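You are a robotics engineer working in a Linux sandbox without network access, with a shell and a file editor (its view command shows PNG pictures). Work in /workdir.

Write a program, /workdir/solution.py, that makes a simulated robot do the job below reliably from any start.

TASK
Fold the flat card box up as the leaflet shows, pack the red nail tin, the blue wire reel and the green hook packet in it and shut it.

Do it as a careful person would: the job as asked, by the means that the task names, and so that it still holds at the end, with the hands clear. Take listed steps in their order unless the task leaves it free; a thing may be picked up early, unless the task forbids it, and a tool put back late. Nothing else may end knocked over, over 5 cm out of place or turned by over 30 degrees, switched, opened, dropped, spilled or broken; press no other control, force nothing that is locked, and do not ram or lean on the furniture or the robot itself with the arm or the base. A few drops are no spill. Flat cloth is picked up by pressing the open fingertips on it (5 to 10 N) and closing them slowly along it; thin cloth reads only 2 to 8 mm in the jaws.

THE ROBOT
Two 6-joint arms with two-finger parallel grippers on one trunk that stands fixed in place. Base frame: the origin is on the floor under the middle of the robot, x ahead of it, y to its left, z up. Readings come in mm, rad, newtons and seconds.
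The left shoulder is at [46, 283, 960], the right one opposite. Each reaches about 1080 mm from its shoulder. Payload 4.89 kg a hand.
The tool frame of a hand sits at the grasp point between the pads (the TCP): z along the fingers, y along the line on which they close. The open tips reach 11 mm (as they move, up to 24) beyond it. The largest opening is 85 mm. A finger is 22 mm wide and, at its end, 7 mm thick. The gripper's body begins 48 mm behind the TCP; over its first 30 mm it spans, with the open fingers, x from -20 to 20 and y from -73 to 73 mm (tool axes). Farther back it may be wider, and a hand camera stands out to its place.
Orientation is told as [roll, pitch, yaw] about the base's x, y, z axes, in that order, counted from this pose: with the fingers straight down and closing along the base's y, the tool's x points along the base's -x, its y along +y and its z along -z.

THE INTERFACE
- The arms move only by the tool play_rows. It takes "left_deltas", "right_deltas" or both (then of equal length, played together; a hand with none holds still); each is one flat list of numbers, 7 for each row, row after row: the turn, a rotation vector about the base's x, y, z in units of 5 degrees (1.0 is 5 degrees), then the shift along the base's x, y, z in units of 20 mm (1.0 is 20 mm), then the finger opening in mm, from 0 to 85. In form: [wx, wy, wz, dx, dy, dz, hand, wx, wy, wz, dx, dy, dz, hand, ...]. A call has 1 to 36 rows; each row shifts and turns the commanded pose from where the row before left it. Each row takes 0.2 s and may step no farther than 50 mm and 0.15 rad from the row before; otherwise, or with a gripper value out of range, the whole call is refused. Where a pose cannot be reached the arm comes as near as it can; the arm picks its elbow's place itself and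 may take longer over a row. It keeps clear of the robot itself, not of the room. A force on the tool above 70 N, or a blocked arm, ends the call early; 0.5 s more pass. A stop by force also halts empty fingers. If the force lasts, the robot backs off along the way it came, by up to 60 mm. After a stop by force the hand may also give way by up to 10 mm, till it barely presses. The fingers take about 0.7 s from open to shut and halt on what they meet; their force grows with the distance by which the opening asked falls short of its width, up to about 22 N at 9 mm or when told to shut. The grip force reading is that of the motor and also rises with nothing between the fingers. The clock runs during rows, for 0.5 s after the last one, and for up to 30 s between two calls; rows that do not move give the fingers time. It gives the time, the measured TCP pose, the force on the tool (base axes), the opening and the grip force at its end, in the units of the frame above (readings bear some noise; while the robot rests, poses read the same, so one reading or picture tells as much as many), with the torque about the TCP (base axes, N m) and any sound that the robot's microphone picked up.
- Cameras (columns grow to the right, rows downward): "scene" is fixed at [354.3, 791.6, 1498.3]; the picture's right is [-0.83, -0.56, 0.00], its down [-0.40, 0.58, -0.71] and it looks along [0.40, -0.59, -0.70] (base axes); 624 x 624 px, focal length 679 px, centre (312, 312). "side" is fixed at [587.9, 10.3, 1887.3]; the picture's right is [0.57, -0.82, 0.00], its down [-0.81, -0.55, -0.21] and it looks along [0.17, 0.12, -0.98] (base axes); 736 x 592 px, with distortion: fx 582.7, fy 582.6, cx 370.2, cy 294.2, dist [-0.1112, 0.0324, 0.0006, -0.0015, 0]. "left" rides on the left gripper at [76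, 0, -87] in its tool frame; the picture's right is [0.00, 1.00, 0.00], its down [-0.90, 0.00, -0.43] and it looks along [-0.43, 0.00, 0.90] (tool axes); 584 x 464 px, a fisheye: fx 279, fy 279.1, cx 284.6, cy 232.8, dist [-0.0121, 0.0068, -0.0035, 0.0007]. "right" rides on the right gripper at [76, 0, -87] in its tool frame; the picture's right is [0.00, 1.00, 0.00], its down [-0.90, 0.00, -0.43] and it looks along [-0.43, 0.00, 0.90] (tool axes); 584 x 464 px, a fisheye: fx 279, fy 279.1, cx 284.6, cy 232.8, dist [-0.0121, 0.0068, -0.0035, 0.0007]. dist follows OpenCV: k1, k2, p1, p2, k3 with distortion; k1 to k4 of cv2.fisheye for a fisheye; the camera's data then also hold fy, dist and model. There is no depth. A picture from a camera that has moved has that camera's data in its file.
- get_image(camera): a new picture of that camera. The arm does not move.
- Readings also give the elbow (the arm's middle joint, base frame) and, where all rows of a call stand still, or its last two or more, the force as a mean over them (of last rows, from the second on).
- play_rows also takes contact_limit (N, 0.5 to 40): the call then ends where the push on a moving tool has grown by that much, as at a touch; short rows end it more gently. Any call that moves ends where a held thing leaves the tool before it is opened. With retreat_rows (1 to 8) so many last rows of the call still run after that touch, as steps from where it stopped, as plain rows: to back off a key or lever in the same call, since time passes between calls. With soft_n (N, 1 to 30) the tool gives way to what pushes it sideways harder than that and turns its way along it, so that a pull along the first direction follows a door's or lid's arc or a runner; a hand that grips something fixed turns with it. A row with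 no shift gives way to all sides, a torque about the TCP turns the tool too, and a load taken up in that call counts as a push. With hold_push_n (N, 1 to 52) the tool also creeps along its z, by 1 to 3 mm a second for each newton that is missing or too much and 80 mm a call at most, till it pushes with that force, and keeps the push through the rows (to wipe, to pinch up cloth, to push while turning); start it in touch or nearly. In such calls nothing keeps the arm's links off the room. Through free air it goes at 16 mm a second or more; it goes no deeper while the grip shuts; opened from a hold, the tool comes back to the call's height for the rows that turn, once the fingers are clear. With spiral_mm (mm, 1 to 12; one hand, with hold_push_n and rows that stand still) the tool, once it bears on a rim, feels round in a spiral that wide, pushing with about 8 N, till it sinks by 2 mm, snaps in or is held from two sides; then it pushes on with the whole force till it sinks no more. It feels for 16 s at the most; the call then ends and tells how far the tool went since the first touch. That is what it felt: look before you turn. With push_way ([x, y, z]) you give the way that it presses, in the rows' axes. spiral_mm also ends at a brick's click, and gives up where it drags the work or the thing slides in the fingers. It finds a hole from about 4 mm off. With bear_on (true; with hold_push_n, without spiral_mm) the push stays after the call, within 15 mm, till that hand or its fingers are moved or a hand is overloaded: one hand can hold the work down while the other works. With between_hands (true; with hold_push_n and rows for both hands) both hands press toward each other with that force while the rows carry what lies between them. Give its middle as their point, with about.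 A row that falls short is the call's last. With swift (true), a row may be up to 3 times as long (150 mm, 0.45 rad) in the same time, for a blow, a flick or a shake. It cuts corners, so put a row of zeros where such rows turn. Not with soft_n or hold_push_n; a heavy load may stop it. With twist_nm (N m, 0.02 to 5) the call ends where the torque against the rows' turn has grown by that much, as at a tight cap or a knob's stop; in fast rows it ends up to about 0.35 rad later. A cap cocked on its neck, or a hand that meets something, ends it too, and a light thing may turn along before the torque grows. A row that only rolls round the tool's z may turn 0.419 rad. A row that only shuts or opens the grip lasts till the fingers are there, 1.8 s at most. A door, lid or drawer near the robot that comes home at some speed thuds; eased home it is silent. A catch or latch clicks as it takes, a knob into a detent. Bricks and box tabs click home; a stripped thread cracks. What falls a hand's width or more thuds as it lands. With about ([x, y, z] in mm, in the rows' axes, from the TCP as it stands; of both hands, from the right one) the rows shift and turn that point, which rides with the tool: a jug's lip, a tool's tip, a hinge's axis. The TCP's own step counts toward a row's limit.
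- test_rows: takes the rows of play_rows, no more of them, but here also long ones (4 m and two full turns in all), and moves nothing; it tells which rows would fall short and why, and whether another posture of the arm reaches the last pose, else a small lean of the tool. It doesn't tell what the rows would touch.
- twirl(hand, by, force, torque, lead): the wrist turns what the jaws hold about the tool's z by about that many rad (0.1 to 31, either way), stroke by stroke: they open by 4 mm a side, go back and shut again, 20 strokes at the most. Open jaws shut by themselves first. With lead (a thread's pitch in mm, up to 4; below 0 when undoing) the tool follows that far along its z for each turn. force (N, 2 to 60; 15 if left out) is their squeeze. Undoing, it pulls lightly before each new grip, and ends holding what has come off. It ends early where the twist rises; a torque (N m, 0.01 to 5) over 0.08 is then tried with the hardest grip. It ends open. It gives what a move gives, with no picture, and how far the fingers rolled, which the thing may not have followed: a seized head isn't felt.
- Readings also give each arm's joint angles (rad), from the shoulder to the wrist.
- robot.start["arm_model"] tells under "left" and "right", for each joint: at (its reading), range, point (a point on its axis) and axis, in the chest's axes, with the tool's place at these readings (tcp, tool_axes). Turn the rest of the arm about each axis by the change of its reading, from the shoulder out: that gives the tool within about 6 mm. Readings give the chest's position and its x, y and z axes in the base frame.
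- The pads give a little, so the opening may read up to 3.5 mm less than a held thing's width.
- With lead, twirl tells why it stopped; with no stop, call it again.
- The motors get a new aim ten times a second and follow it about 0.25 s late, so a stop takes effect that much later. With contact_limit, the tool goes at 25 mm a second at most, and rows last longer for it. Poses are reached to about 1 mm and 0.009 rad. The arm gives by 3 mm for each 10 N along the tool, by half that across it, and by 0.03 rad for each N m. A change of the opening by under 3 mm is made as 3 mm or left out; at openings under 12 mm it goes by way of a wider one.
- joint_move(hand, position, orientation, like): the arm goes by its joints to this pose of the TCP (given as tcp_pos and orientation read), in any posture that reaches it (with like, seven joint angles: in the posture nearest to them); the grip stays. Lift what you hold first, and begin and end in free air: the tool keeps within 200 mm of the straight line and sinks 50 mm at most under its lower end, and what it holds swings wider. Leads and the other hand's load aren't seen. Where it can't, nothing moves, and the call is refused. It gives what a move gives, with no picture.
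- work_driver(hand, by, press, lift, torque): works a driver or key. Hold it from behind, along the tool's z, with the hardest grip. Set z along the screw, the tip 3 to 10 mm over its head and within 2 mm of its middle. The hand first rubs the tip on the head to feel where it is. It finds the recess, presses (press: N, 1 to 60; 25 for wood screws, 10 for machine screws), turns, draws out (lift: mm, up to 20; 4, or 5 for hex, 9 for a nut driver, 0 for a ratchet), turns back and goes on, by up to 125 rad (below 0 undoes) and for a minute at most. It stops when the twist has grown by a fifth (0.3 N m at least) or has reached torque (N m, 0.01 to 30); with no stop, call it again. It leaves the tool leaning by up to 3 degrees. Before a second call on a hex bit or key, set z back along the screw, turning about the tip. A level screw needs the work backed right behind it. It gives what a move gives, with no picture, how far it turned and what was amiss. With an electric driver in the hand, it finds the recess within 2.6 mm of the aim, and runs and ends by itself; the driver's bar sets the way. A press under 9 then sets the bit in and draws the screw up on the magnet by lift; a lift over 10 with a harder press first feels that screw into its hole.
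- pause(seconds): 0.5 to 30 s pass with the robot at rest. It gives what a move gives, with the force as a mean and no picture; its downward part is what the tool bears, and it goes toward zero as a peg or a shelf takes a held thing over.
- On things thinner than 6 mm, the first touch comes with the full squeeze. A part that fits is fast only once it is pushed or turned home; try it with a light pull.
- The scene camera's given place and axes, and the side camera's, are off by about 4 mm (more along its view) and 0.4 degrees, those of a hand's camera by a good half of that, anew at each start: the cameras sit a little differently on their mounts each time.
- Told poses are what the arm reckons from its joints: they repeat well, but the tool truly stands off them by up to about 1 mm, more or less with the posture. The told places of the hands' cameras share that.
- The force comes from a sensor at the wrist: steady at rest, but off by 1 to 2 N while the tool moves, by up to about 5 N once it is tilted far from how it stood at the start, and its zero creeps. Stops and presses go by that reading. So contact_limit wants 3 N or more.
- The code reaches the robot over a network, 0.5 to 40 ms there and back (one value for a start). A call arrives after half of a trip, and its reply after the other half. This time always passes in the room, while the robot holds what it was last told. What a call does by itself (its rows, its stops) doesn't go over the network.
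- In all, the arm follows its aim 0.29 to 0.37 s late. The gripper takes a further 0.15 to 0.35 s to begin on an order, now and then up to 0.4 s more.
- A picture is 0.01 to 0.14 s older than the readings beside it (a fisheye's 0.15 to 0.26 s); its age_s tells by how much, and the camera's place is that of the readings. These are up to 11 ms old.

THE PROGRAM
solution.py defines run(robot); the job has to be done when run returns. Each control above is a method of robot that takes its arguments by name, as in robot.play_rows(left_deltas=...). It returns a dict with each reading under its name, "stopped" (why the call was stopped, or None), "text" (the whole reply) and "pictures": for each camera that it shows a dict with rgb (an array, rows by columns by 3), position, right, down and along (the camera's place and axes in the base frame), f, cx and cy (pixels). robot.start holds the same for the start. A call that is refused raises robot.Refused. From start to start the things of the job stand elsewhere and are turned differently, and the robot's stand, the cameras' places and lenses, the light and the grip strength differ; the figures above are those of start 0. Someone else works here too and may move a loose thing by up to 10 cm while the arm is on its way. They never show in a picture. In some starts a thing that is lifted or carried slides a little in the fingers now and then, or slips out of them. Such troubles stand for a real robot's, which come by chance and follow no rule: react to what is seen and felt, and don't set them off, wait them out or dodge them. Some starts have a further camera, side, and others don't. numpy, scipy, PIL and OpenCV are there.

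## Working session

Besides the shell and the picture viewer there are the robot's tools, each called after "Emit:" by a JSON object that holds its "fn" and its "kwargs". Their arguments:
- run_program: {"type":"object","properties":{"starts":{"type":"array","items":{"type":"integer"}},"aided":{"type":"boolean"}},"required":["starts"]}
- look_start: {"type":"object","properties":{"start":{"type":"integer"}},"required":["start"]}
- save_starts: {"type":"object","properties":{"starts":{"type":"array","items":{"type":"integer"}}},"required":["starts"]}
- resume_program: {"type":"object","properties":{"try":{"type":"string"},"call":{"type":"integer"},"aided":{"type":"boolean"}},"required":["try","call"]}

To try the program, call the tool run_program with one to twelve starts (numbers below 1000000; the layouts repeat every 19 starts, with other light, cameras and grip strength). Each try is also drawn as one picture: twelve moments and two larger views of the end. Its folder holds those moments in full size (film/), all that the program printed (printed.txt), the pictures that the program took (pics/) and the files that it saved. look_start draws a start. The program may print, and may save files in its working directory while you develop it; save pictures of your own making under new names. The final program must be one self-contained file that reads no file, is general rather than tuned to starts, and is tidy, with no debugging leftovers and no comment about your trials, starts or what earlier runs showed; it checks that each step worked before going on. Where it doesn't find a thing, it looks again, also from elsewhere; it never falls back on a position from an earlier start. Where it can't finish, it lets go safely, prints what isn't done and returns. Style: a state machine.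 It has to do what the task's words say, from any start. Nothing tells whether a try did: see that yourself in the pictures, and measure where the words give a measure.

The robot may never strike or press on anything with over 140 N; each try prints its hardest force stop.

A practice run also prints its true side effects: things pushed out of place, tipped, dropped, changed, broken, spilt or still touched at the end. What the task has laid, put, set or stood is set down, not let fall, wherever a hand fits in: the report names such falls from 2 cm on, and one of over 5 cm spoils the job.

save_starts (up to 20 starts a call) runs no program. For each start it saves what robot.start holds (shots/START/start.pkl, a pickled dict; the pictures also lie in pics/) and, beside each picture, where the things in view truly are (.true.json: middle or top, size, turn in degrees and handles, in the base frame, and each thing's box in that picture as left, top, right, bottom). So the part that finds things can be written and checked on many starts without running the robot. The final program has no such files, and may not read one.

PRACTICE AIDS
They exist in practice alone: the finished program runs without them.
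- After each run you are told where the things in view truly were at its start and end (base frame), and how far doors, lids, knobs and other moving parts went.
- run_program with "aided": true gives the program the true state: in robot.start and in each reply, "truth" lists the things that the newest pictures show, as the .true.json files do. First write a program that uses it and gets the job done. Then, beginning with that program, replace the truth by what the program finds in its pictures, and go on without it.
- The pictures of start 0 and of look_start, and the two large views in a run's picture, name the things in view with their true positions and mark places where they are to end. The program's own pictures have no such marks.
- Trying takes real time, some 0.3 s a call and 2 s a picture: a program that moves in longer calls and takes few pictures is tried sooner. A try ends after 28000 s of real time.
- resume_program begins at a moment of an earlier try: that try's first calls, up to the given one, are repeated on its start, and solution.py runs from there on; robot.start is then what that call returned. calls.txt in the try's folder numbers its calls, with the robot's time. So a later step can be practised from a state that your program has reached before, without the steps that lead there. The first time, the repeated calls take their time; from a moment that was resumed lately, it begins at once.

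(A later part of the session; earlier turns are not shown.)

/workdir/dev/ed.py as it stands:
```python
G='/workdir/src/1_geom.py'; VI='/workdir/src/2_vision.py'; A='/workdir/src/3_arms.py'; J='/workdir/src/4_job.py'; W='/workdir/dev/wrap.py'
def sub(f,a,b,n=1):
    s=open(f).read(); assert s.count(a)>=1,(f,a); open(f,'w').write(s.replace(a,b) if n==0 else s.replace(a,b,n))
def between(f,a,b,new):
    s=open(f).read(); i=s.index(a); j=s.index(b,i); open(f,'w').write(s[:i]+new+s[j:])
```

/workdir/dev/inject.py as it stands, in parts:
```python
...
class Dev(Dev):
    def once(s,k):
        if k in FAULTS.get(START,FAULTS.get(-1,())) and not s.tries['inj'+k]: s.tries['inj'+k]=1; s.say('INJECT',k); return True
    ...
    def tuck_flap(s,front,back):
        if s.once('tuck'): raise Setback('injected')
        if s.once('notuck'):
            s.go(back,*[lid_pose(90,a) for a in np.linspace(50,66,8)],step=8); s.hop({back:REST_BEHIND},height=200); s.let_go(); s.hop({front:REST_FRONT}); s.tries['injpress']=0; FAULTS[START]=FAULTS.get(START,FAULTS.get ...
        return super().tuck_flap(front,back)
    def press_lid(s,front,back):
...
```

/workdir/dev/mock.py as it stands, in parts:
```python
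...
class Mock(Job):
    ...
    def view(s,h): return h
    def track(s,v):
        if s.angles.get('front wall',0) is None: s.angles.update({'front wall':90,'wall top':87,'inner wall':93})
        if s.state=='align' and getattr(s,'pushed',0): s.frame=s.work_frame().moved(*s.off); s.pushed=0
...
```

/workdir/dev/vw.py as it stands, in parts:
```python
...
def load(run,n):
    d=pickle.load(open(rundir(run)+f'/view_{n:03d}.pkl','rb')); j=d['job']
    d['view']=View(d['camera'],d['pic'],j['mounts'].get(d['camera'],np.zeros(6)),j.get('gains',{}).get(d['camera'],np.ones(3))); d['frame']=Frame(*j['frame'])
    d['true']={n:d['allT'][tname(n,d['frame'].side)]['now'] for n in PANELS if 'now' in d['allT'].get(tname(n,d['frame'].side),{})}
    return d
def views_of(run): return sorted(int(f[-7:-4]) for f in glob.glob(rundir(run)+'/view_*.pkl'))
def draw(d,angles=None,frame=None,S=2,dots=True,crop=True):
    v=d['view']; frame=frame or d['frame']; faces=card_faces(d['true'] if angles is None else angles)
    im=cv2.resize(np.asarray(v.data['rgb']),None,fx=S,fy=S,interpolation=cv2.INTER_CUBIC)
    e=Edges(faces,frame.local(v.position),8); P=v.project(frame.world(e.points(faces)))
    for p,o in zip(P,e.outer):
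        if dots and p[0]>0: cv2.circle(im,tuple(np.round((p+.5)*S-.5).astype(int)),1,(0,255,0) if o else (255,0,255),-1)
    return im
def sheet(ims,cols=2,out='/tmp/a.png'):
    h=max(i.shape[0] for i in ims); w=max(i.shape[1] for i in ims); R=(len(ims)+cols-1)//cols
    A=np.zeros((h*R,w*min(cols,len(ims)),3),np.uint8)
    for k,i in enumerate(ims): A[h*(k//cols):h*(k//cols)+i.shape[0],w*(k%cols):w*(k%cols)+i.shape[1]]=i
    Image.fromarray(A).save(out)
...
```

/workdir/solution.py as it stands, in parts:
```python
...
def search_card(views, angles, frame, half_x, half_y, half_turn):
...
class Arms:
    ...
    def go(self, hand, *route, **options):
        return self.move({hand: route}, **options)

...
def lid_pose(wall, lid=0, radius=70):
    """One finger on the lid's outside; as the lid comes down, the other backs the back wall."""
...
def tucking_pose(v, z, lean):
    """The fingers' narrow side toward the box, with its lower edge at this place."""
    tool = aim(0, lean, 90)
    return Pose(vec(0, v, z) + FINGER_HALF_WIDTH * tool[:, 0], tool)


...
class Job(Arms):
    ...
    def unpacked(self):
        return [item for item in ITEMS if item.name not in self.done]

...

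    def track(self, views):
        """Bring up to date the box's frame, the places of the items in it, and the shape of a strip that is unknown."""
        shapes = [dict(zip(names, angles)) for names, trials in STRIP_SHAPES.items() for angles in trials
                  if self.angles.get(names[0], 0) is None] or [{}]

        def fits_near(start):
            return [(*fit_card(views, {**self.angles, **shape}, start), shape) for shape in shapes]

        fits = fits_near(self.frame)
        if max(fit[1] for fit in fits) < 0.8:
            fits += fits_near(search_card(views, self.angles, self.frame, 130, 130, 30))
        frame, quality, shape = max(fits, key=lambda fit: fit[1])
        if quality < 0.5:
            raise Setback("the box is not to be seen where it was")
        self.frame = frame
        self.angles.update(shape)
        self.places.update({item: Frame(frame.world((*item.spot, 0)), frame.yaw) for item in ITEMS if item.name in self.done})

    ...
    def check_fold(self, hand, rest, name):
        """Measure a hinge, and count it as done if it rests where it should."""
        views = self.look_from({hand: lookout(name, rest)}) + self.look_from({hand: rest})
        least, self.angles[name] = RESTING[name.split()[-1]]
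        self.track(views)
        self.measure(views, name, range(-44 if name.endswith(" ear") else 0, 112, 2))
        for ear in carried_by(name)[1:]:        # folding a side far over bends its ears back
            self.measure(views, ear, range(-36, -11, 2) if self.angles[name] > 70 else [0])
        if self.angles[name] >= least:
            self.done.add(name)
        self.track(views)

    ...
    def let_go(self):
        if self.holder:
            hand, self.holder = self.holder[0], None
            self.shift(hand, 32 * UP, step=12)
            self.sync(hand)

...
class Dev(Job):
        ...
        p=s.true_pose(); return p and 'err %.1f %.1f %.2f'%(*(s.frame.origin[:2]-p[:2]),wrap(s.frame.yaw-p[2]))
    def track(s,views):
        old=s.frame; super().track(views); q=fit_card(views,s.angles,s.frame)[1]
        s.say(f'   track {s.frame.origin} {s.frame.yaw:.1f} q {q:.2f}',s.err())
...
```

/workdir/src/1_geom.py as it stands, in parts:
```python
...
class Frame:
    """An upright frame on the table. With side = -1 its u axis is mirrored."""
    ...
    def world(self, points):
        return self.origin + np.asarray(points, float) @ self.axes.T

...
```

Emit:
{"fn": "run_program", "kwargs": {"starts": [1,17,18,23], "aided": true}}

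```text
start 1: the program ran to its end; ended at 816 s after 330 calls; force stops 0; side effects: none; picture: runs/045_start1/film.png
truly, at the start (base frame, mm): flat card box middle [802.0, 123.0, 741.0], turned -172.0 degrees; red nail tin middle [663.0, -144.0, 751.0], turned 55.0 degrees; flat card box inside top [802.0, 122.0, 743.0], turned -172.0 degrees; blue wire reel middle [710.0, -435.0, 751.0], turned -73.0 degrees; green hook packet middle [733.0, 505.0, 751.0], turned 165.0 degrees; flat card box right front ear middle [659.0, 223.0, 741.0], turned to -0.0 degrees (shut 90.0, open 0.0); flat card box right side middle [675.0, 106.0, 741.0], turned to 0.0 degrees (shut 90.0, open 0.0); flat card box wall top middle [782.0, 270.0, 741.0], turned to -0.0 degrees (shut 90.0, open 0.0); flat card box front wall middle [786.0, 241.0, 741.0], turned to -0.0 degrees (shut 90.0, open 0.0); flat card box inner wall middle [778.0, 299.0, 741.0], turned to -0.0 degrees (shut 90.0, open 0.0); flat card box lid flap middle [847.0, -213.0, 741.0], turned to 0.0 degrees (shut 90.0, open 0.0); flat card box right lid wing middle [716.0, -125.0, 741.0], turned to 0.0 degrees (shut 90.0, open 0.0); flat card box right back ear middle [690.0, -10.0, 741.0], turned to 0.0 degrees (shut 90.0, open 0.0); flat card box lid middle [832.0, -106.0, 741.0], turned to 0.0 degrees (shut 90.0, open 0.0); flat card box left front ear middle [913.0, 257.0, 741.0], turned to -0.0 degrees (shut 90.0, open 0.0)
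truly, at the end (base frame, mm): flat card box middle [724.0, 30.0, 741.0], turned 180.0 degrees; red nail tin middle [665.0, 44.0, 754.0], turned 55.0 degrees; flat card box inside top [724.0, 29.0, 743.0], turned 180.0 degrees; blue wire reel middle [777.0, 40.0, 754.0], turned -74.0 degrees; green hook packet middle [723.0, -18.0, 754.0], turned -179.0 degrees; flat card box wall top middle [724.0, 119.0, 795.0], turned to 87.1 degrees (shut 90.0, open 0.0); flat card box front wall middle [724.0, 122.0, 768.0], turned to 89.5 degrees (shut 90.0, open 0.0); flat card box inner wall middle [724.0, 115.0, 769.0], turned to 92.1 degrees (shut 90.0, open 0.0); flat card box lid flap middle [724.0, 110.0, 771.0], turned to 87.0 degrees (shut 90.0, open 0.0); flat card box right front ear middle [652.0, 119.0, 768.0], turned to 89.6 degrees (shut 90.0, open 0.0); flat card box left front ear middle [796.0, 118.0, 768.0], turned to 89.6 degrees (shut 90.0, open 0.0); flat card box back wall middle [724.0, -62.0, 768.0], turned to 87.7 degrees (shut 90.0, open 0.0); flat card box right back ear middle [651.0, -58.0, 768.0], turned to 89.5 degrees (shut 90.0, open 0.0); flat card box left back ear middle [796.0, -58.0, 768.0], turned to 89.5 degrees (shut 90.0, open 0.0); flat card box lid middle [724.0, 23.0, 794.0], turned to 92.7 degrees (shut 90.0, open 0.0); flat card box right lid wing middle [629.0, 27.0, 773.0], turned to 96.4 degrees (shut 90.0, open 0.0)
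truly, parts that move: flat card box right front ear turns from 90 (shut) to 0 (open) degrees: -0 at the start, -48.5 to 154.8 on the way, 89.6 at the end; flat card box right side turns from 90 (shut) to 0 (open) degrees: 0 at the start, 0 to 151.8 on the way, 90 at the end; flat card box wall top turns from 90 (shut) to 0 (open) degrees: -0 at the start, -0 to 97.8 on the way, 87.1 at the end; flat card box front wall turns from 90 (shut) to 0 (open) degrees: -0 at the start, -0 to 90.5 on the way, 89.5 at the end; flat card box inner wall turns from 90 (shut) to 0 (open) degrees: -0 at the start, -0 to 109 on the way, 92.1 at the end; flat card box lid flap turns from 90 (shut) to 0 (open) degrees: 0 at the start, 0 to 123.8 on the way, 87 at the end; flat card box right lid wing turns from 90 (shut) to 0 (open) degrees: 0 at the start, 0 to 162 on the way, 96.4 at the end; flat card box right back ear turns from 90 (shut) to 0 (open) degrees: 0 at the start, -48.5 to 155.2 on the way, 89.5 at the end
The box is folded, packed and shut.

start 17: the program ran to its end; ended at 1094 s after 531 calls; force stops 0; side effects: none; picture: runs/045_start17/film.png
truly, at the start (base frame, mm): flat card box middle [806.0, 44.0, 741.0], turned 16.0 degrees; red nail tin middle [668.0, -313.0, 751.0], turned 49.0 degrees; flat card box inside top [805.0, 45.0, 743.0], turned 16.0 degrees; blue wire reel middle [737.0, -415.0, 751.0], turned -41.0 degrees; green hook packet middle [729.0, 479.0, 751.0], turned -108.0 degrees; flat card box left lid wing middle [627.0, 236.0, 741.0], turned to 0.0 degrees (shut 90.0, open 0.0); flat card box left back ear middle [650.0, 120.0, 741.0], turned to 0.0 degrees (shut 90.0, open 0.0); flat card box lid flap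 middle [710.0, 370.0, 741.0], turned to 0.0 degrees (shut 90.0, open 0.0); flat card box lid middle [741.0, 266.0, 741.0], turned to 0.0 degrees (shut 90.0, open 0.0); flat card box back wall middle [773.0, 157.0, 741.0], turned to -0.0 degrees (shut 90.0, open 0.0); flat card box left side middle [683.0, 7.0, 741.0], turned to 0.0 degrees (shut 90.0, open 0.0); flat card box left front ear middle [716.0, -105.0, 741.0], turned to -0.0 degrees (shut 90.0, open 0.0); flat card box right lid wing middle [853.0, 302.0, 741.0], turned to 0.0 degrees (shut 90.0, open 0.0); flat card box inner wall middle [856.0, -127.0, 741.0], turned to -0.0 degrees (shut 90.0, open 0.0); flat card box wall top middle [848.0, -99.0, 741.0], turned to -0.0 degrees (shut 90.0, open 0.0)
truly, at the end (base frame, mm): flat card box middle [710.0, 206.0, 741.0], turned -4.0 degrees; red nail tin middle [648.0, 153.0, 754.0], turned 46.0 degrees; flat card box inside top [711.0, 208.0, 743.0], turned -4.0 degrees; blue wire reel middle [757.0, 147.0, 754.0], turned -43.0 degrees; green hook packet middle [702.0, 194.0, 754.0], turned 174.0 degrees; flat card box lid flap middle [720.0, 355.0, 930.0], turned to 102.9 degrees (shut 90.0, open 0.0); flat card box lid middle [720.0, 362.0, 846.0], turned to 59.3 degrees (shut 90.0, open 0.0); flat card box left lid wing middle [624.0, 348.0, 853.0], turned to 95.5 degrees (shut 90.0, open 0.0); flat card box right lid wing middle [813.0, 336.0, 853.0], turned to 97.7 degrees (shut 90.0, open 0.0); flat card box back wall middle [718.0, 323.0, 751.0], turned to 20.9 degrees (shut 90.0, open 0.0); flat card box left back ear middle [643.0, 295.0, 768.0], turned to 98.1 degrees (shut 90.0, open 0.0); flat card box right back ear middle [788.0, 286.0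, 768.0], turned to 96.9 degrees (shut 90.0, open 0.0); flat card box left side middle [609.0, 213.0, 768.0], turned to 89.8 degrees (shut 90.0, open 0.0); flat card box right side middle [812.0, 200.0, 768.0], turned to 89.8 degrees (shut 90.0, open 0.0); flat card box wall top middle [705.0, 118.0, 795.0], turned to 87.6 degrees (shut 90.0, open 0.0); flat card box inner wall middle [705.0, 122.0, 769.0], turned to 91.6 degrees (shut 90.0, open 0.0)
truly, parts that move: flat card box left lid wing turns from 90 (shut) to 0 (open) degrees: 0 at the start, 0 to 159.8 on the way, 95.5 at the end; flat card box left back ear turns from 90 (shut) to 0 (open) degrees: 0 at the start, -47.7 to 156.5 on the way, 98.1 at the end; flat card box lid flap turns from 90 (shut) to 0 (open) degrees: 0 at the start, 0 to 172 on the way, 102.9 at the end; flat card box lid turns from 90 (shut) to 0 (open) degrees: 0 at the start, -0.7 to 100.9 on the way, 59.3 at the end; flat card box back wall turns from 90 (shut) to 0 (open) degrees: -0 at the start, -0.1 to 90.5 on the way, 20.9 at the end; flat card box left side turns from 90 (shut) to 0 (open) degrees: 0 at the start, 0 to 151.6 on the way, 89.8 at the end; flat card box left front ear turns from 90 (shut) to 0 (open) degrees: -0 at the start, -47.8 to 154.1 on the way, 89.6 at the end; flat card box right lid wing turns from 90 (shut) to 0 (open) degrees: 0 at the start, 0 to 163.3 on the way, 97.7 at the end
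Setback at pack: the green hook packet is not between the fingers.
Setback at shut: the box is not to be seen where it was.
Setback at recover: the box is not to be seen where it was.
Setback at recover: the box is not to be seen where it was.
Setback at recover: the box is not to be seen where it was.
Setback at recover: the box is not to be seen where it was.
Setback at recover: the box is not to be seen where it was.
Setback at recover: the box is not to be seen where it was.
Setback at recover: the box is not to be seen where it was.
Setback at recover: the box is not to be seen where it was.
Setback at recover: the box is not to be seen where it was.
Setback at recover: the box is not to be seen where it was.
Setback at recover: the box is not to be seen where it was.
Setback at recover: the box is not to be seen where it was.
Setback at recover: the box is not to be seen where it was.
Setback at recover: the box is not to be seen where it was.
Setback at recover: the box is not to be seen where it was.
Setback at recover: the box is not to be seen where it was.
Setback at recover: the box is not to be seen where it was.
Setback at recover: the box is not to be seen where it was.
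Setback at recover: the box is not to be seen where it was.
Giving up at: recover.
Not done: shut the lid.

start 18: the program ran to its end; ended at 762 s after 313 calls; force stops 0; side effects: none; picture: runs/045_start18/film.png
truly, at the start (base frame, mm): flat card box middle [798.0, 27.0, 741.0], turned -7.0 degrees; red nail tin middle [876.0, -332.0, 751.0], turned -69.0 degrees; flat card box inside top [798.0, 29.0, 743.0], turned -7.0 degrees; blue wire reel middle [714.0, -333.0, 751.0], turned -14.0 degrees; green hook packet middle [861.0, 487.0, 751.0], turned -129.0 degrees; flat card box left lid wing middle [709.0, 274.0, 741.0], turned to 0.0 degrees (shut 90.0, open 0.0); flat card box lid middle [826.0, 257.0, 741.0], turned to 0.0 degrees (shut 90.0, open 0.0); flat card box left back ear middle [685.0, 159.0, 741.0], turned to 0.0 degrees (shut 90.0, open 0.0); flat card box lid flap middle [839.0, 364.0, 741.0], turned to 0.0 degrees (shut 90.0, open 0.0); flat card box back wall middle [812.0, 144.0, 741.0], turned to -0.0 degrees (shut 90.0, open 0.0); flat card box right lid wing middle [943.0, 246.0, 741.0], turned to 0.0 degrees (shut 90.0, open 0.0); flat card box left side middle [670.0, 43.0, 741.0], turned to 0.0 degrees (shut 90.0, open 0.0); flat card box right back ear middle [939.0, 128.0, 741.0], turned to 0.0 degrees (shut 90.0, open 0.0); flat card box left front ear middle [656.0, -74.0, 741.0], turned to -0.0 degrees (shut 90.0, open 0.0); flat card box inner wall middle [776.0, -149.0, 741.0], turned to -0.0 degrees (shut 90.0, open 0.0); flat card box wall top middle [780.0, -120.0, 741.0], turned to -0.0 degrees (shut 90.0, open 0.0)
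truly, at the end (base frame, mm): flat card box middle [722.0, -29.0, 741.0], turned -1.0 degrees; red nail tin middle [671.0, -37.0, 754.0], turned -69.0 degrees; flat card box inside top [722.0, -28.0, 743.0], turned -1.0 degrees; blue wire reel middle [775.0, -38.0, 754.0], turned -13.0 degrees; green hook packet middle [716.0, 17.0, 754.0], turned 180.0 degrees; flat card box wall top middle [721.0, -118.0, 795.0], turned to 87.7 degrees (shut 90.0, open 0.0); flat card box front wall middle [721.0, -121.0, 768.0], turned to 89.5 degrees (shut 90.0, open 0.0); flat card box inner wall middle [721.0, -114.0, 769.0], turned to 91.6 degrees (shut 90.0, open 0.0); flat card box lid flap middle [721.0, -110.0, 772.0], turned to 87.3 degrees (shut 90.0, open 0.0); flat card box right front ear middle [793.0, -119.0, 768.0], turned to 89.6 degrees (shut 90.0, open 0.0); flat card box left front ear middle [649.0, -117.0, 768.0], turned to 89.6 degrees (shut 90.0, open 0.0); flat card box back wall middle [724.0, 63.0, 768.0], turned to 87.6 degrees (shut 90.0, open 0.0); flat card box left back ear middle [651.0, 60.0, 768.0], turned to 89.5 degrees (shut 90.0, open 0.0); flat card box right back ear middle [796.0, 58.0, 768.0], turned to 89.5 degrees (shut 90.0, open 0.0); flat card box lid middle [722.0, -22.0, 794.0], turned to 92.5 degrees (shut 90.0, open 0.0); flat card box right lid wing middle [817.0, -27.0, 774.0], turned to 97.0 degrees (shut 90.0, open 0.0)
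truly, parts that move: flat card box left lid wing turns from 90 (shut) to 0 (open) degrees: 0 at the start, 0 to 157.3 on the way, 93.7 at the end; flat card box lid turns from 90 (shut) to 0 (open) degrees: 0 at the start, -0.8 to 92.5 on the way, 92.5 at the end; flat card box left back ear turns from 90 (shut) to 0 (open) degrees: 0 at the start, -32.4 to 155.6 on the way, 89.5 at the end; flat card box lid flap turns from 90 (shut) to 0 (open) degrees: 0 at the start, 0 to 124.5 on the way, 87.3 at the end; flat card box back wall turns from 90 (shut) to 0 (open) degrees: -0 at the start, -0.1 to 90.5 on the way, 87.6 at the end; flat card box right lid wing turns from 90 (shut) to 0 (open) degrees: 0 at the start, 0 to 163.6 on the way, 97 at the end; flat card box left side turns from 90 (shut) to 0 (open) degrees: 0 at the start, 0 to 147.8 on the way, 89.9 at the end; flat card box right back ear turns from 90 (shut) to 0 (open) degrees: 0 at the start, -45.9 to 155.4 on the way, 89.5 at the end
The box is folded, packed and shut.

start 23: the program ran to its end; ended at 852 s after 357 calls; force stops 0; side effects: none; picture: runs/045_start23/film.png
truly, at the start (base frame, mm): flat card box middle [799.0, 25.0, 741.0], turned 27.0 degrees; red nail tin middle [757.0, -379.0, 751.0], turned -11.0 degrees; flat card box inside top [798.0, 26.0, 743.0], turned 27.0 degrees; blue wire reel middle [813.0, -268.0, 751.0], turned 80.0 degrees; green hook packet middle [722.0, 457.0, 751.0], turned -20.0 degrees; flat card box lid middle [693.0, 230.0, 741.0], turned to -0.0 degrees (shut 90.0, open 0.0); flat card box left lid wing middle [587.0, 180.0, 741.0], turned to 0.0 degrees (shut 90.0, open 0.0); flat card box back wall middle [745.0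, 130.0, 741.0], turned to -0.0 degrees (shut 90.0, open 0.0); flat card box lid flap middle [644.0, 327.0, 741.0], turned to 0.0 degrees (shut 90.0, open 0.0); flat card box left back ear middle [631.0, 71.0, 741.0], turned to 0.0 degrees (shut 90.0, open 0.0); flat card box right lid wing middle [796.0, 287.0, 741.0], turned to 0.0 degrees (shut 90.0, open 0.0); flat card box left front ear middle [739.0, -138.0, 741.0], turned to -0.0 degrees (shut 90.0, open 0.0); flat card box right back ear middle [859.0, 188.0, 741.0], turned to 0.0 degrees (shut 90.0, open 0.0); flat card box left side middle [685.0, -34.0, 741.0], turned to 0.0 degrees (shut 90.0, open 0.0); flat card box right side middle [913.0, 83.0, 741.0], turned to 0.0 degrees (shut 90.0, open 0.0); flat card box inner wall middle [880.0, -133.0, 741.0], turned to -0.0 degrees (shut 90.0, open 0.0)
truly, at the end (base frame, mm): flat card box middle [723.0, -32.0, 741.0], turned 0.0 degrees; flat card box inside top [723.0, -31.0, 743.0], turned 0.0 degrees; blue wire reel middle [776.0, -41.0, 754.0], turned 80.0 degrees; flat card box wall top middle [723.0, -121.0, 795.0], turned to 87.2 degrees (shut 90.0, open 0.0); flat card box front wall middle [723.0, -124.0, 768.0], turned to 89.5 degrees (shut 90.0, open 0.0); flat card box inner wall middle [723.0, -117.0, 769.0], turned to 92.0 degrees (shut 90.0, open 0.0); flat card box lid flap middle [723.0, -113.0, 772.0], turned to 87.3 degrees (shut 90.0, open 0.0); flat card box left front ear middle [651.0, -121.0, 768.0], turned to 89.6 degrees (shut 90.0, open 0.0); flat card box right front ear middle [795.0, -121.0, 768.0], turned to 89.6 degrees (shut 90.0, open 0.0); flat card box back wall middle [723.0, 60.0, 768.0], turned to 87.6 degrees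 (shut 90.0, open 0.0); flat card box left back ear middle [651.0, 56.0, 768.0], turned to 89.5 degrees (shut 90.0, open 0.0); flat card box right back ear middle [795.0, 56.0, 768.0], turned to 89.5 degrees (shut 90.0, open 0.0); flat card box lid middle [723.0, -25.0, 794.0], turned to 92.4 degrees (shut 90.0, open 0.0); flat card box left lid wing middle [629.0, -29.0, 774.0], turned to 97.7 degrees (shut 90.0, open 0.0); flat card box left side middle [622.0, -32.0, 768.0], turned to 89.9 degrees (shut 90.0, open 0.0); flat card box right lid wing middle [817.0, -29.0, 774.0], turned to 98.5 degrees (shut 90.0, open 0.0)
truly, parts that move: flat card box lid turns from 90 (shut) to 0 (open) degrees: -0 at the start, -0.7 to 92.4 on the way, 92.4 at the end; flat card box left lid wing turns from 90 (shut) to 0 (open) degrees: 0 at the start, 0 to 163.6 on the way, 97.7 at the end; flat card box back wall turns from 90 (shut) to 0 (open) degrees: -0 at the start, -0.1 to 90.5 on the way, 87.6 at the end; flat card box lid flap turns from 90 (shut) to 0 (open) degrees: 0 at the start, 0 to 125.9 on the way, 87.3 at the end; flat card box left back ear turns from 90 (shut) to 0 (open) degrees: 0 at the start, -37.1 to 155.1 on the way, 89.5 at the end; flat card box right lid wing turns from 90 (shut) to 0 (open) degrees: 0 at the start, 0 to 165 on the way, 98.5 at the end; flat card box left front ear turns from 90 (shut) to 0 (open) degrees: -0 at the start, -37.1 to 155.2 on the way, 89.6 at the end; flat card box right back ear turns from 90 (shut) to 0 (open) degrees: 0 at the start, -49.7 to 154.5 on the way, 89.5 at the end
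Setback at pack: the thing has slipped out of the fingers.
The box is folded, packed and shut.
```

```bash
cd /workdir && awk '/STATE tuck/{f=1} f' runs/045_start17/log.txt | head -16 | cut -c1-200; grep -A22 -m1 " tuck " runs/045_start17/moves.txt | tail -12 | cut -c1-190; grep " shut " runs/045_start17/moves.txt | cut -c1-220; grep -B6 -A22 "SETBACK" runs/045_start23/log.txt | sed -E 's/array|np.float64//g' | cut -c1-170 | grep -v track
```

```text
[290] STATE tuck t 730.7
[293]    track [675.  -22.9 739.6] -2.1 q 0.79 err 0.0 1.1 0.10
[299]    track [674.7 -22.7 739.6] -2.1 q 0.78 err -0.3 0.8 -0.21
[308] INJECT notuck
[312] STATE shut t 784.5
[312] INJECT press
[317]    ! stopped in row 9 (left hand): the held thing left the tool; the commanded pose is now the measured one
[319] SETBACK the box is not to be seen where it was
[319] STATE recover t 791.7
[328] SETBACK the box is not to be seen where it was
[328] STATE recover t 804.9
[339] SETBACK the box is not to be seen where it was
[339] STATE recover t 820.0
[350] SETBACK the box is not to be seen where it was
[350] STATE recover t 835.3
[361] SETBACK the box is not to be seen where it was
[305] t=762.6 tuck left tip [-18.4 275.5 189.6] F [ 0.3  0.4 -0.3] w 36.0 
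[306] t=765.7 tuck left tip [ -1.  300.3  52.9] F [-0.2 -0.6  1.9] w 0.0 
[307] t=771.6 tuck left tip [ -1.   98.9 119.9] F [-0.3  0.6  2.7] w 0.0 
[308] t=775.1 tuck left tip [-1.  72.3 72.1] F [0.2 1.6 3.2] w 83.2 
[309] t=777.4 tuck left tip [-0.8 61.6 66.6] F [-1.3  1.6  5. ] w 79.2 
[310] t=781.3 tuck left tip [ 33.9 420.8 176.2] F [-1.3  1.1  4. ] w 4.0 
[311] t=782.2 tuck right tip [  1.3 -86.1  46. ] F [-0.8 -0.9 -0.3] w 0.0 
[312] t=784.5 tuck right tip [  35.2 -214.6  176.4] F [-0.4  0.1 -0.3] w 0.0 
[313] t=785.8 shut left tip [ 33.8 420.4 175.3] F [-1.2  0.4  3.1] w 4.0 
[314] t=787.5 shut left tip [ 34.  420.2 175.4] F [-1.2  0.4  3.3] w 4.0 right tip [  35.2 -214.4  176.2] F [-0.4 -0.  -0.2] w 0.0 
[317] t=790.2 shut left tip [ 33.7 175.9 111.1] F [-0.4 -0.7  1.5] w 0.0 the held thing left the tool; the comman
[318] t=791.7 shut left tip [ 34.9 170.8 110.8] F [ 0.2 -1.5  1.2] w 0.0 
[313] t=785.8 shut left tip [ 33.8 420.4 175.3] F [-1.2  0.4  3.1] w 4.0 
[314] t=787.5 shut left tip [ 34.  420.2 175.4] F [-1.2  0.4  3.3] w 4.0 right tip [  35.2 -214.4  176.2] F [-0.4 -0.  -0.2] w 0.0 
[317] t=790.2 shut left tip [ 33.7 175.9 111.1] F [-0.4 -0.7  1.5] w 0.0 the held thing left the tool; the comman
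[318] t=791.7 shut left tip [ 34.9 170.8 110.8] F [ 0.2 -1.5  1.2] w 0.0 
[252]    item blue wire reel [726.3 -42.2] local [52.4 -7.8] ('err', ([-0.7, -0.2]), '')
[252] STATE pack t 649.0
[258]    item green hook packet [721.5 456.2] local [ 44.  490.4] ('err', ([-0.5, -0.8]), (0.0))
[262]    ! stopped in row 10 (left hand): the held thing left the tool; the commanded pose is now the measured one
[264] SETBACK the thing has slipped out of the fingers
[264] STATE recover t 670.2
[275] STATE lay_flat t 682.0
[282] STATE pack t 697.4
[288]    item green hook packet [709.3 372.8] local [ 33.  406.7] ('err', ([-0.7, -0.2]), (0.0))
[301]    item green hook packet [676.1  11.5] local [ 1.8 44.5] ('err', ([ 1.1, -1.5]), (1.0))
[301] STATE inspect t 730.5
[307]    item red nail tin [623.2 -42.4] local [-49.8  -8.9] ('err', ([ 0.2, -0.4]), '')
[309]    item blue wire reel [726. -43.] local [53.  -8.3] ('err', ([-1., -1.]), '')
[312]    item green hook packet [675.8  12.1] local [ 2.3 46.2] ('err', ([ 0.8, -0.9]), (1.0))
[312] STATE tuck t 750.6
[337]    ! stopped in row 3 (left hand): the held thing left the tool; the commanded pose is now the measured one
[338] STATE shut t 815.0
[348]    measure lid: 90.5 score 69 true 92.4
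[348] STATE stow t 833.4
```

```bash
cd /workdir && PYTHONPATH=dev python3 - <<'EOF'
from ed import *
I='/workdir/dev/inject.py'
between(I,"        if s.once('notuck'):","        return super().tuck_flap","""        if s.once('notuck'):
            s.go(back,*[lid_pose(90,a) for a in np.linspace(50,68,8)],step=8); s.let_go(); s.go(s.front,tucking_pose(-170,110,10)); s.go(back,*[lid_pose(90,a) for a in np.linspace(69,88,12)],settle=2); return
""")
sub(J,"    def track(self, views):","    def track(self, views, within=(130, 130, 30)):")
sub(J,"search_card(views, self.angles, self.frame, 130, 130, 30))","search_card(views, self.angles, self.frame, *within))")
sub(J,'''            self.track(views)
            for item in self.unpacked():''','''            self.track(views, within=(150, 350, 50))
            for item in self.unpacked():''')
sub(W,"    def track(s,views):\n        old=s.frame; super().track(views)","    def track(s,views,**k):\n        old=s.frame; super().track(views,**k)")
sub('/workdir/dev/mock.py',"def track(s,v):","def track(s,v,**k):")
EOF
grep "STATE tuck" runs/045_start18/log.txt; ./D "$(cat dev/inject.py)
FAULTS={-1:('notuck',)}; RESUME=('045_start18',$(grep 'STATE tuck' runs/045_start18/log.txt | sed -E 's/\[([0-9]+)\].*/\1/'))"; tail -1 solution.py
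```

```text
[268] STATE tuck t 659.9
FAULTS={-1:('notuck',)}; RESUME=('045_start18',268)
```

Emit:
{"fn": "resume_program", "kwargs": {"try": "045_start18", "call": 268, "aided": true}}

```text
start 18: the program ran to its end; ended at 1010 s after 155 calls; force stops 0; side effects: none; picture: runs/046_start18/film.png
truly, at the start (base frame, mm): flat card box middle [798.0, 27.0, 741.0], turned -7.0 degrees; red nail tin middle [876.0, -332.0, 751.0], turned -69.0 degrees; flat card box inside top [798.0, 29.0, 743.0], turned -7.0 degrees; blue wire reel middle [714.0, -333.0, 751.0], turned -14.0 degrees; green hook packet middle [861.0, 487.0, 751.0], turned -129.0 degrees; flat card box left lid wing middle [709.0, 274.0, 741.0], turned to 0.0 degrees (shut 90.0, open 0.0); flat card box lid middle [826.0, 257.0, 741.0], turned to 0.0 degrees (shut 90.0, open 0.0); flat card box left back ear middle [685.0, 159.0, 741.0], turned to 0.0 degrees (shut 90.0, open 0.0); flat card box lid flap middle [839.0, 364.0, 741.0], turned to 0.0 degrees (shut 90.0, open 0.0); flat card box back wall middle [812.0, 144.0, 741.0], turned to -0.0 degrees (shut 90.0, open 0.0); flat card box right lid wing middle [943.0, 246.0, 741.0], turned to 0.0 degrees (shut 90.0, open 0.0); flat card box left side middle [670.0, 43.0, 741.0], turned to 0.0 degrees (shut 90.0, open 0.0); flat card box right back ear middle [939.0, 128.0, 741.0], turned to 0.0 degrees (shut 90.0, open 0.0); flat card box left front ear middle [656.0, -74.0, 741.0], turned to -0.0 degrees (shut 90.0, open 0.0); flat card box inner wall middle [776.0, -149.0, 741.0], turned to -0.0 degrees (shut 90.0, open 0.0); flat card box wall top middle [780.0, -120.0, 741.0], turned to -0.0 degrees (shut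 90.0, open 0.0)
truly, at the end (base frame, mm): flat card box middle [681.0, -74.0, 741.0], turned 1.0 degrees; red nail tin middle [630.0, -81.0, 754.0], turned -68.0 degrees; flat card box inside top [681.0, -72.0, 743.0], turned 1.0 degrees; blue wire reel middle [736.0, -78.0, 754.0], turned -11.0 degrees; green hook packet middle [675.0, -23.0, 754.0], turned -179.0 degrees; flat card box wall top middle [682.0, -162.0, 795.0], turned to 88.3 degrees (shut 90.0, open 0.0); flat card box front wall middle [682.0, -166.0, 768.0], turned to 89.5 degrees (shut 90.0, open 0.0); flat card box right front ear middle [753.0, -161.0, 767.0], turned to 89.6 degrees (shut 90.0, open 0.0); flat card box inner wall middle [682.0, -158.0, 769.0], turned to 90.9 degrees (shut 90.0, open 0.0); flat card box left front ear middle [610.0, -163.0, 767.0], turned to 89.6 degrees (shut 90.0, open 0.0); flat card box lid flap middle [680.0, 13.0, 955.0], turned to -84.1 degrees (shut 90.0, open 0.0); flat card box right side middle [782.0, -72.0, 768.0], turned to 91.4 degrees (shut 90.0, open 0.0); flat card box lid middle [680.0, 22.0, 865.0], turned to 58.2 degrees (shut 90.0, open 0.0); flat card box left side middle [580.0, -75.0, 768.0], turned to 91.4 degrees (shut 90.0, open 0.0); flat card box right lid wing middle [774.0, 3.0, 861.0], turned to 97.5 degrees (shut 90.0, open 0.0); flat card box back wall middle [679.0, 35.0, 762.0], turned to 51.3 degrees (shut 90.0, open 0.0)
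truly, parts that move: flat card box left lid wing turns from 90 (shut) to 0 (open) degrees: 0 at the start, 0 to 157.3 on the way, 94 at the end; flat card box lid turns from 90 (shut) to 0 (open) degrees: 0 at the start, -0.8 to 94.8 on the way, 58.2 at the end; flat card box left back ear turns from 90 (shut) to 0 (open) degrees: 0 at the start, -32.4 to 155.6 on the way, 106.8 at the end; flat card box lid flap turns from 90 (shut) to 0 (open) degrees: 0 at the start, -140 to 124.5 on the way, -84.1 at the end; flat card box back wall turns from 90 (shut) to 0 (open) degrees: -0 at the start, -0.1 to 90.5 on the way, 51.3 at the end; flat card box right lid wing turns from 90 (shut) to 0 (open) degrees: 0 at the start, 0 to 163.6 on the way, 97.5 at the end; flat card box left side turns from 90 (shut) to 0 (open) degrees: 0 at the start, 0 to 147.8 on the way, 91.4 at the end; flat card box right back ear turns from 90 (shut) to 0 (open) degrees: 0 at the start, -45.9 to 155.4 on the way, 91.2 at the end
Setback at shut: the lid has sprung open.
Setback at shut: the lid has sprung open.
Setback at shut: the lid has sprung open.
Setback at shut: the box is not to be seen where it was.
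Giving up at: shut.
Not done: shut the lid.
```

```bash
cd /workdir && cut -c1-150 runs/046_start18/log.txt | grep -v survey | head -24; cd dev; python3 - <<'EOF'
from vw import *
for n in views_of('46_18')[:14]:
    d=load('46_18',n); print(n,d['state'],[d['true'].get(k) for k in('back wall','lid','flap')],end=' | ')
N=[n for n in views_of('46_18') if load('46_18',n)['state']=='shut'][:2]
sheet([draw(load('46_18',n),S=1.2,dots=False) for n in N])
EOF
```

```text
[269] STATE tuck t 661.0
[272]    track [671.2 -29.6 739.9] -1.2 q 0.81 err 0.2 -0.1 0.27
[278]    track [671.1 -29.5 739.9] -1.2 q 0.81 err -0.9 0.0 -0.20
[287] INJECT notuck
[291] STATE shut t 713.1
[299] SETBACK the lid has sprung open
[299] STATE recover t 728.5
[308]    track [671.5 -30.8 739.9] -0.8 q 0.56 err -0.5 -0.8 0.16
[308] STATE tuck t 737.2
[311]    track [671.8 -30.6 739.9] -1.3 q 0.96 err -0.2 -0.6 -0.29
[317]    track [672.9 -29.8 739.9] -0.7 q 0.98 err 0.9 0.2 0.25
[327] STATE shut t 795.4
[335] SETBACK the lid has sprung open
[335] STATE recover t 811.0
[344]    track [674.2 -13.8 739.9] -0.4 q 0.91 err -0.8 -1.8 -0.37
[344] STATE tuck t 819.8
[347]    track [674.3 -12.7 739.9] -0.4 q 0.94 err -0.7 -0.7 -0.37
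[353]    track [675.  -11.9 739.9] -0.0 q 0.98 err -0.0 0.1 -0.02
[363] STATE shut t 880.0
[371] SETBACK the lid has sprung open
[371] STATE recover t 895.6
[380]    track [676.1  -3.1 739.9] 0.4 q 0.65 err -0.9 -5.1 0.37
[380] STATE tuck t 904.4
[383]    track [677.1  -0.4 739.9] 1.7 q 0.87 err 0.1 -2.4 1.75
271 tuck [None, -0.0, 67.5] | 272 tuck [None, -0.0, 67.5] | 278 tuck [0.0, -0.0, 67.5] | 298 shut [0.0, 52.7, 27.5] | 299 shut [0.0, 52.7, 27.5] | 304 recover [49.2, 52.7, 27.5] | 305 recover [49.2, 52.7, 27.5] | 307 recover [49.2, 52.7, 27.5] | 308 recover [49.2, 52.7, 27.5] | 310 tuck [49.2, 52.7, 27.5] | 311 tuck [49.2, 52.7, 27.5] | 317 tuck [49.2, 52.7, 27.5] | 334 shut [48.8, 52.4, -19.9] | 335 shut [48.8, 52.4, -19.9] | 
```

View /tmp/a.png

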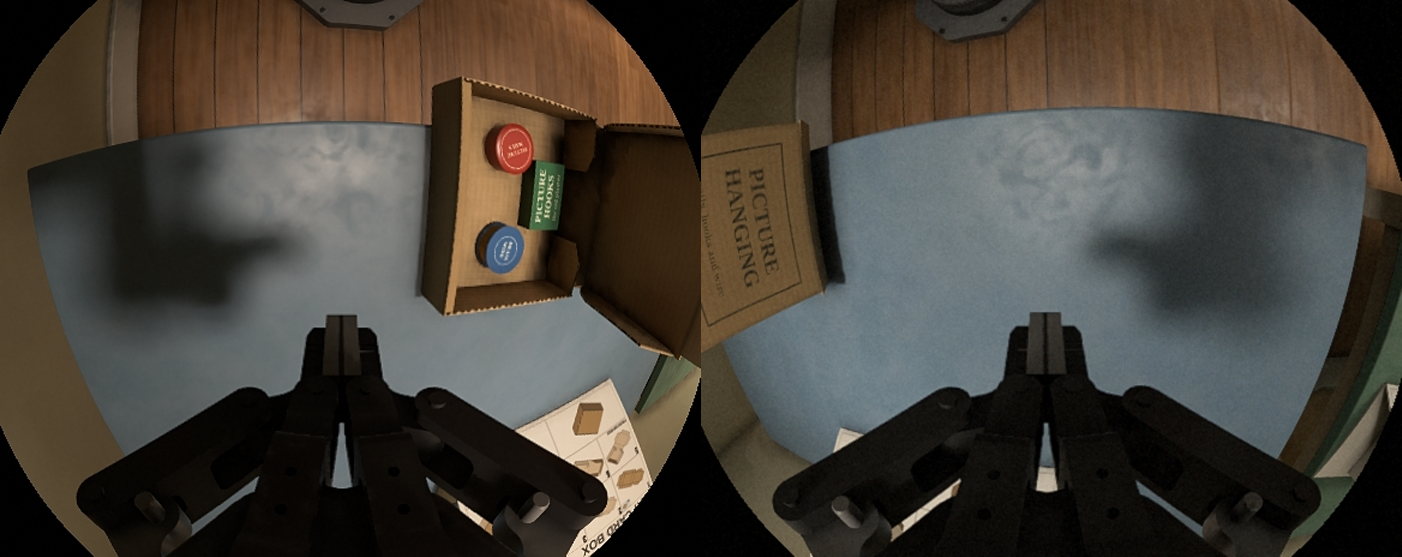

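```bash
cd /workdir && cat >> dev/inject.py <<'EOF'
    def bring_lid_over(s,hand):
        if 'OFF' in globals() and not s.tries['off']: s.tries['off']=1; s.frame=Frame(s.frame.world((*OFF[:2],0)),s.frame.yaw+OFF[2],s.frame.side)
        return super().bring_lid_over(hand)
EOF
./D "$(cat dev/inject.py)
FAULTS={}; RESUME=('045_start18',268); OFF=(4,-6,1.5); HALT=True; STOP=('stow',)"
```

```text
(no output)
```

Emit:
{"fn": "resume_program", "kwargs": {"try": "045_start18", "call": 268, "aided": true}}

```text
start 18: the program ran to its end; ended at 754 s after 40 calls; force stops 0; side effects: none; picture: runs/047_start18/film.png
truly, at the start (base frame, mm): flat card box middle [798.0, 27.0, 741.0], turned -7.0 degrees; red nail tin middle [876.0, -332.0, 751.0], turned -69.0 degrees; flat card box inside top [798.0, 29.0, 743.0], turned -7.0 degrees; blue wire reel middle [714.0, -333.0, 751.0], turned -14.0 degrees; green hook packet middle [861.0, 487.0, 751.0], turned -129.0 degrees; flat card box left lid wing middle [709.0, 274.0, 741.0], turned to 0.0 degrees (shut 90.0, open 0.0); flat card box lid middle [826.0, 257.0, 741.0], turned to 0.0 degrees (shut 90.0, open 0.0); flat card box left back ear middle [685.0, 159.0, 741.0], turned to 0.0 degrees (shut 90.0, open 0.0); flat card box lid flap middle [839.0, 364.0, 741.0], turned to 0.0 degrees (shut 90.0, open 0.0); flat card box back wall middle [812.0, 144.0, 741.0], turned to -0.0 degrees (shut 90.0, open 0.0); flat card box right lid wing middle [943.0, 246.0, 741.0], turned to 0.0 degrees (shut 90.0, open 0.0); flat card box left side middle [670.0, 43.0, 741.0], turned to 0.0 degrees (shut 90.0, open 0.0); flat card box right back ear middle [939.0, 128.0, 741.0], turned to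 0.0 degrees (shut 90.0, open 0.0); flat card box left front ear middle [656.0, -74.0, 741.0], turned to -0.0 degrees (shut 90.0, open 0.0); flat card box inner wall middle [776.0, -149.0, 741.0], turned to -0.0 degrees (shut 90.0, open 0.0); flat card box wall top middle [780.0, -120.0, 741.0], turned to -0.0 degrees (shut 90.0, open 0.0)
truly, at the end (base frame, mm): flat card box middle [673.0, -38.0, 741.0], turned -1.0 degrees; red nail tin middle [622.0, -44.0, 754.0], turned -69.0 degrees; flat card box inside top [673.0, -36.0, 743.0], turned -1.0 degrees; blue wire reel middle [726.0, -46.0, 754.0], turned -13.0 degrees; green hook packet middle [667.0, 9.0, 754.0], turned 180.0 degrees; flat card box wall top middle [672.0, -126.0, 795.0], turned to 88.4 degrees (shut 90.0, open 0.0); flat card box front wall middle [672.0, -129.0, 768.0], turned to 89.5 degrees (shut 90.0, open 0.0); flat card box inner wall middle [672.0, -122.0, 769.0], turned to 90.8 degrees (shut 90.0, open 0.0); flat card box lid flap middle [672.0, -118.0, 772.0], turned to 87.4 degrees (shut 90.0, open 0.0); flat card box back wall middle [675.0, 55.0, 768.0], turned to 87.6 degrees (shut 90.0, open 0.0); flat card box right back ear middle [747.0, 50.0, 768.0], turned to 89.5 degrees (shut 90.0, open 0.0); flat card box lid middle [673.0, -30.0, 794.0], turned to 92.4 degrees (shut 90.0, open 0.0); flat card box right lid wing middle [768.0, -36.0, 774.0], turned to 97.1 degrees (shut 90.0, open 0.0); flat card box right side middle [775.0, -39.0, 768.0], turned to 89.9 degrees (shut 90.0, open 0.0); flat card box left lid wing middle [578.0, -32.0, 774.0], turned to 93.8 degrees (shut 90.0, open 0.0); flat card box left side middle [572.0, -36.0, 768.0], turned to 89.7 degrees (shut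 90.0, open 0.0)
truly, parts that move: flat card box left lid wing turns from 90 (shut) to 0 (open) degrees: 0 at the start, 0 to 94 on the way, 93.8 at the end; flat card box lid turns from 90 (shut) to 0 (open) degrees: 0 at the start, -0.7 to 92.4 on the way, 92.4 at the end; flat card box left back ear turns from 90 (shut) to 0 (open) degrees: 0 at the start, 0 to 90.5 on the way, 89.5 at the end; flat card box lid flap turns from 90 (shut) to 0 (open) degrees: 0 at the start, 0 to 107.1 on the way, 87.4 at the end; flat card box back wall turns from 90 (shut) to 0 (open) degrees: -0 at the start, -0 to 90.5 on the way, 87.6 at the end; flat card box right lid wing turns from 90 (shut) to 0 (open) degrees: 0 at the start, 0 to 97.5 on the way, 97.1 at the end; flat card box left side turns from 90 (shut) to 0 (open) degrees: 0 at the start, 0 to 89.8 on the way, 89.7 at the end; flat card box right back ear turns from 90 (shut) to 0 (open) degrees: 0 at the start, 0 to 90.1 on the way, 89.5 at the end
The box is folded, packed and shut.
```

```bash
cd /workdir && ./D "$(cat dev/inject.py)
FAULTS={}; RESUME=('045_start18',268); OFF=(-4,6,1.5); HALT=True; STOP=('stow',)"
```

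```text
(no output)
```

Emit:
{"fn": "resume_program", "kwargs": {"try": "045_start18", "call": 268, "aided": true}}

```text
start 18: the program ran to its end; ended at 750 s after 40 calls; force stops 0; side effects: none; picture: runs/048_start18/film.png
truly, at the start (base frame, mm): flat card box middle [798.0, 27.0, 741.0], turned -7.0 degrees; red nail tin middle [876.0, -332.0, 751.0], turned -69.0 degrees; flat card box inside top [798.0, 29.0, 743.0], turned -7.0 degrees; blue wire reel middle [714.0, -333.0, 751.0], turned -14.0 degrees; green hook packet middle [861.0, 487.0, 751.0], turned -129.0 degrees; flat card box left lid wing middle [709.0, 274.0, 741.0], turned to 0.0 degrees (shut 90.0, open 0.0); flat card box lid middle [826.0, 257.0, 741.0], turned to 0.0 degrees (shut 90.0, open 0.0); flat card box left back ear middle [685.0, 159.0, 741.0], turned to 0.0 degrees (shut 90.0, open 0.0); flat card box lid flap middle [839.0, 364.0, 741.0], turned to 0.0 degrees (shut 90.0, open 0.0); flat card box back wall middle [812.0, 144.0, 741.0], turned to -0.0 degrees (shut 90.0, open 0.0); flat card box right lid wing middle [943.0, 246.0, 741.0], turned to 0.0 degrees (shut 90.0, open 0.0); flat card box left side middle [670.0, 43.0, 741.0], turned to 0.0 degrees (shut 90.0, open 0.0); flat card box right back ear middle [939.0, 128.0, 741.0], turned to 0.0 degrees (shut 90.0, open 0.0); flat card box left front ear middle [656.0, -74.0, 741.0], turned to -0.0 degrees (shut 90.0, open 0.0); flat card box inner wall middle [776.0, -149.0, 741.0], turned to -0.0 degrees (shut 90.0, open 0.0); flat card box wall top middle [780.0, -120.0, 741.0], turned to -0.0 degrees (shut 90.0, open 0.0)
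truly, at the end (base frame, mm): flat card box middle [672.0, -26.0, 741.0], turned -1.0 degrees; red nail tin middle [621.0, -33.0, 754.0], turned -69.0 degrees; flat card box inside top [672.0, -24.0, 743.0], turned -1.0 degrees; blue wire reel middle [725.0, -34.0, 754.0], turned -13.0 degrees; green hook packet middle [667.0, 20.0, 754.0], turned 179.0 degrees; flat card box wall top middle [671.0, -114.0, 795.0], turned to 87.7 degrees (shut 90.0, open 0.0); flat card box front wall middle [671.0, -117.0, 768.0], turned to 89.5 degrees (shut 90.0, open 0.0); flat card box inner wall middle [671.0, -110.0, 769.0], turned to 91.5 degrees (shut 90.0, open 0.0); flat card box lid flap middle [671.0, -106.0, 772.0], turned to 87.2 degrees (shut 90.0, open 0.0); flat card box back wall middle [674.0, 67.0, 768.0], turned to 87.6 degrees (shut 90.0, open 0.0); flat card box right back ear middle [746.0, 62.0, 768.0], turned to 89.5 degrees (shut 90.0, open 0.0); flat card box lid middle [673.0, -18.0, 794.0], turned to 92.5 degrees (shut 90.0, open 0.0); flat card box right lid wing middle [767.0, -24.0, 774.0], turned to 97.0 degrees (shut 90.0, open 0.0); flat card box right side middle [774.0, -27.0, 768.0], turned to 89.9 degrees (shut 90.0, open 0.0)
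truly, parts that move: flat card box left lid wing turns from 90 (shut) to 0 (open) degrees: 0 at the start, 0 to 94 on the way, 93.6 at the end; flat card box lid turns from 90 (shut) to 0 (open) degrees: 0 at the start, -0.8 to 92.5 on the way, 92.5 at the end; flat card box left back ear turns from 90 (shut) to 0 (open) degrees: 0 at the start, 0 to 90.5 on the way, 89.5 at the end; flat card box lid flap turns from 90 (shut) to 0 (open) degrees: 0 at the start, 0 to 109.9 on the way, 87.2 at the end; flat card box back wall turns from 90 (shut) to 0 (open) degrees: -0 at the start, -0 to 90.5 on the way, 87.6 at the end; flat card box right lid wing turns from 90 (shut) to 0 (open) degrees: 0 at the start, 0 to 97.5 on the way, 97 at the end; flat card box left side turns from 90 (shut) to 0 (open) degrees: 0 at the start, 0 to 89.8 on the way, 89.7 at the end; flat card box right back ear turns from 90 (shut) to 0 (open) degrees: 0 at the start, 0 to 90.1 on the way, 89.5 at the end
The box is folded, packed and shut.
```

```bash
cd /workdir; ls *.png dev/*.png 2>/dev/null | head; ls runs/00[2-5]*/ | head -30
```

```text
runs/002_start0/:
calls.txt
film
film.png
pics
printed.txt
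solution.py

runs/003_start0/:
calls.txt
film
film.png
log.txt
pics
printed.txt
solution.py

runs/004_start0/:
calls.txt
film
film.png
log.txt
pics
printed.txt
solution.py

runs/005_start0/:
calls.txt
film
film.png
```

```bash
cd /workdir && ls runs/002_start0/pics; python3 - <<'EOF'
from PIL import Image
import glob
fs=sorted(glob.glob('/workdir/runs/002_start0/pics/*.png')); ims=[Image.open(f).convert('RGB').resize((292,232)) for f in fs][:12]
S=Image.new('RGB',(292*4,232*((len(ims)+3)//4)))
for k,i in enumerate(ims): S.paste(i,(292*(k%4),232*(k//4)))
S.save('/tmp/a.png')
EOF
```

```text
000_left.json
000_left.png
000_right.json
000_right.png
000_scene.json
000_scene.png
000_side.json
000_side.png
002_left.json
002_left.png
004_left.json
004_left.png
007_left.json
007_left.png
009_left.json
009_left.png
011_left.json
011_left.png
014_left.json
014_left.png
016_left.json
016_left.png
018_left.json
018_left.png
021_left.json
021_left.png
023_left.json
023_left.png
025_left.json
025_left.png
026_scene.json
026_scene.png
031_left.json
031_left.png
032_scene.json
032_scene.png
```

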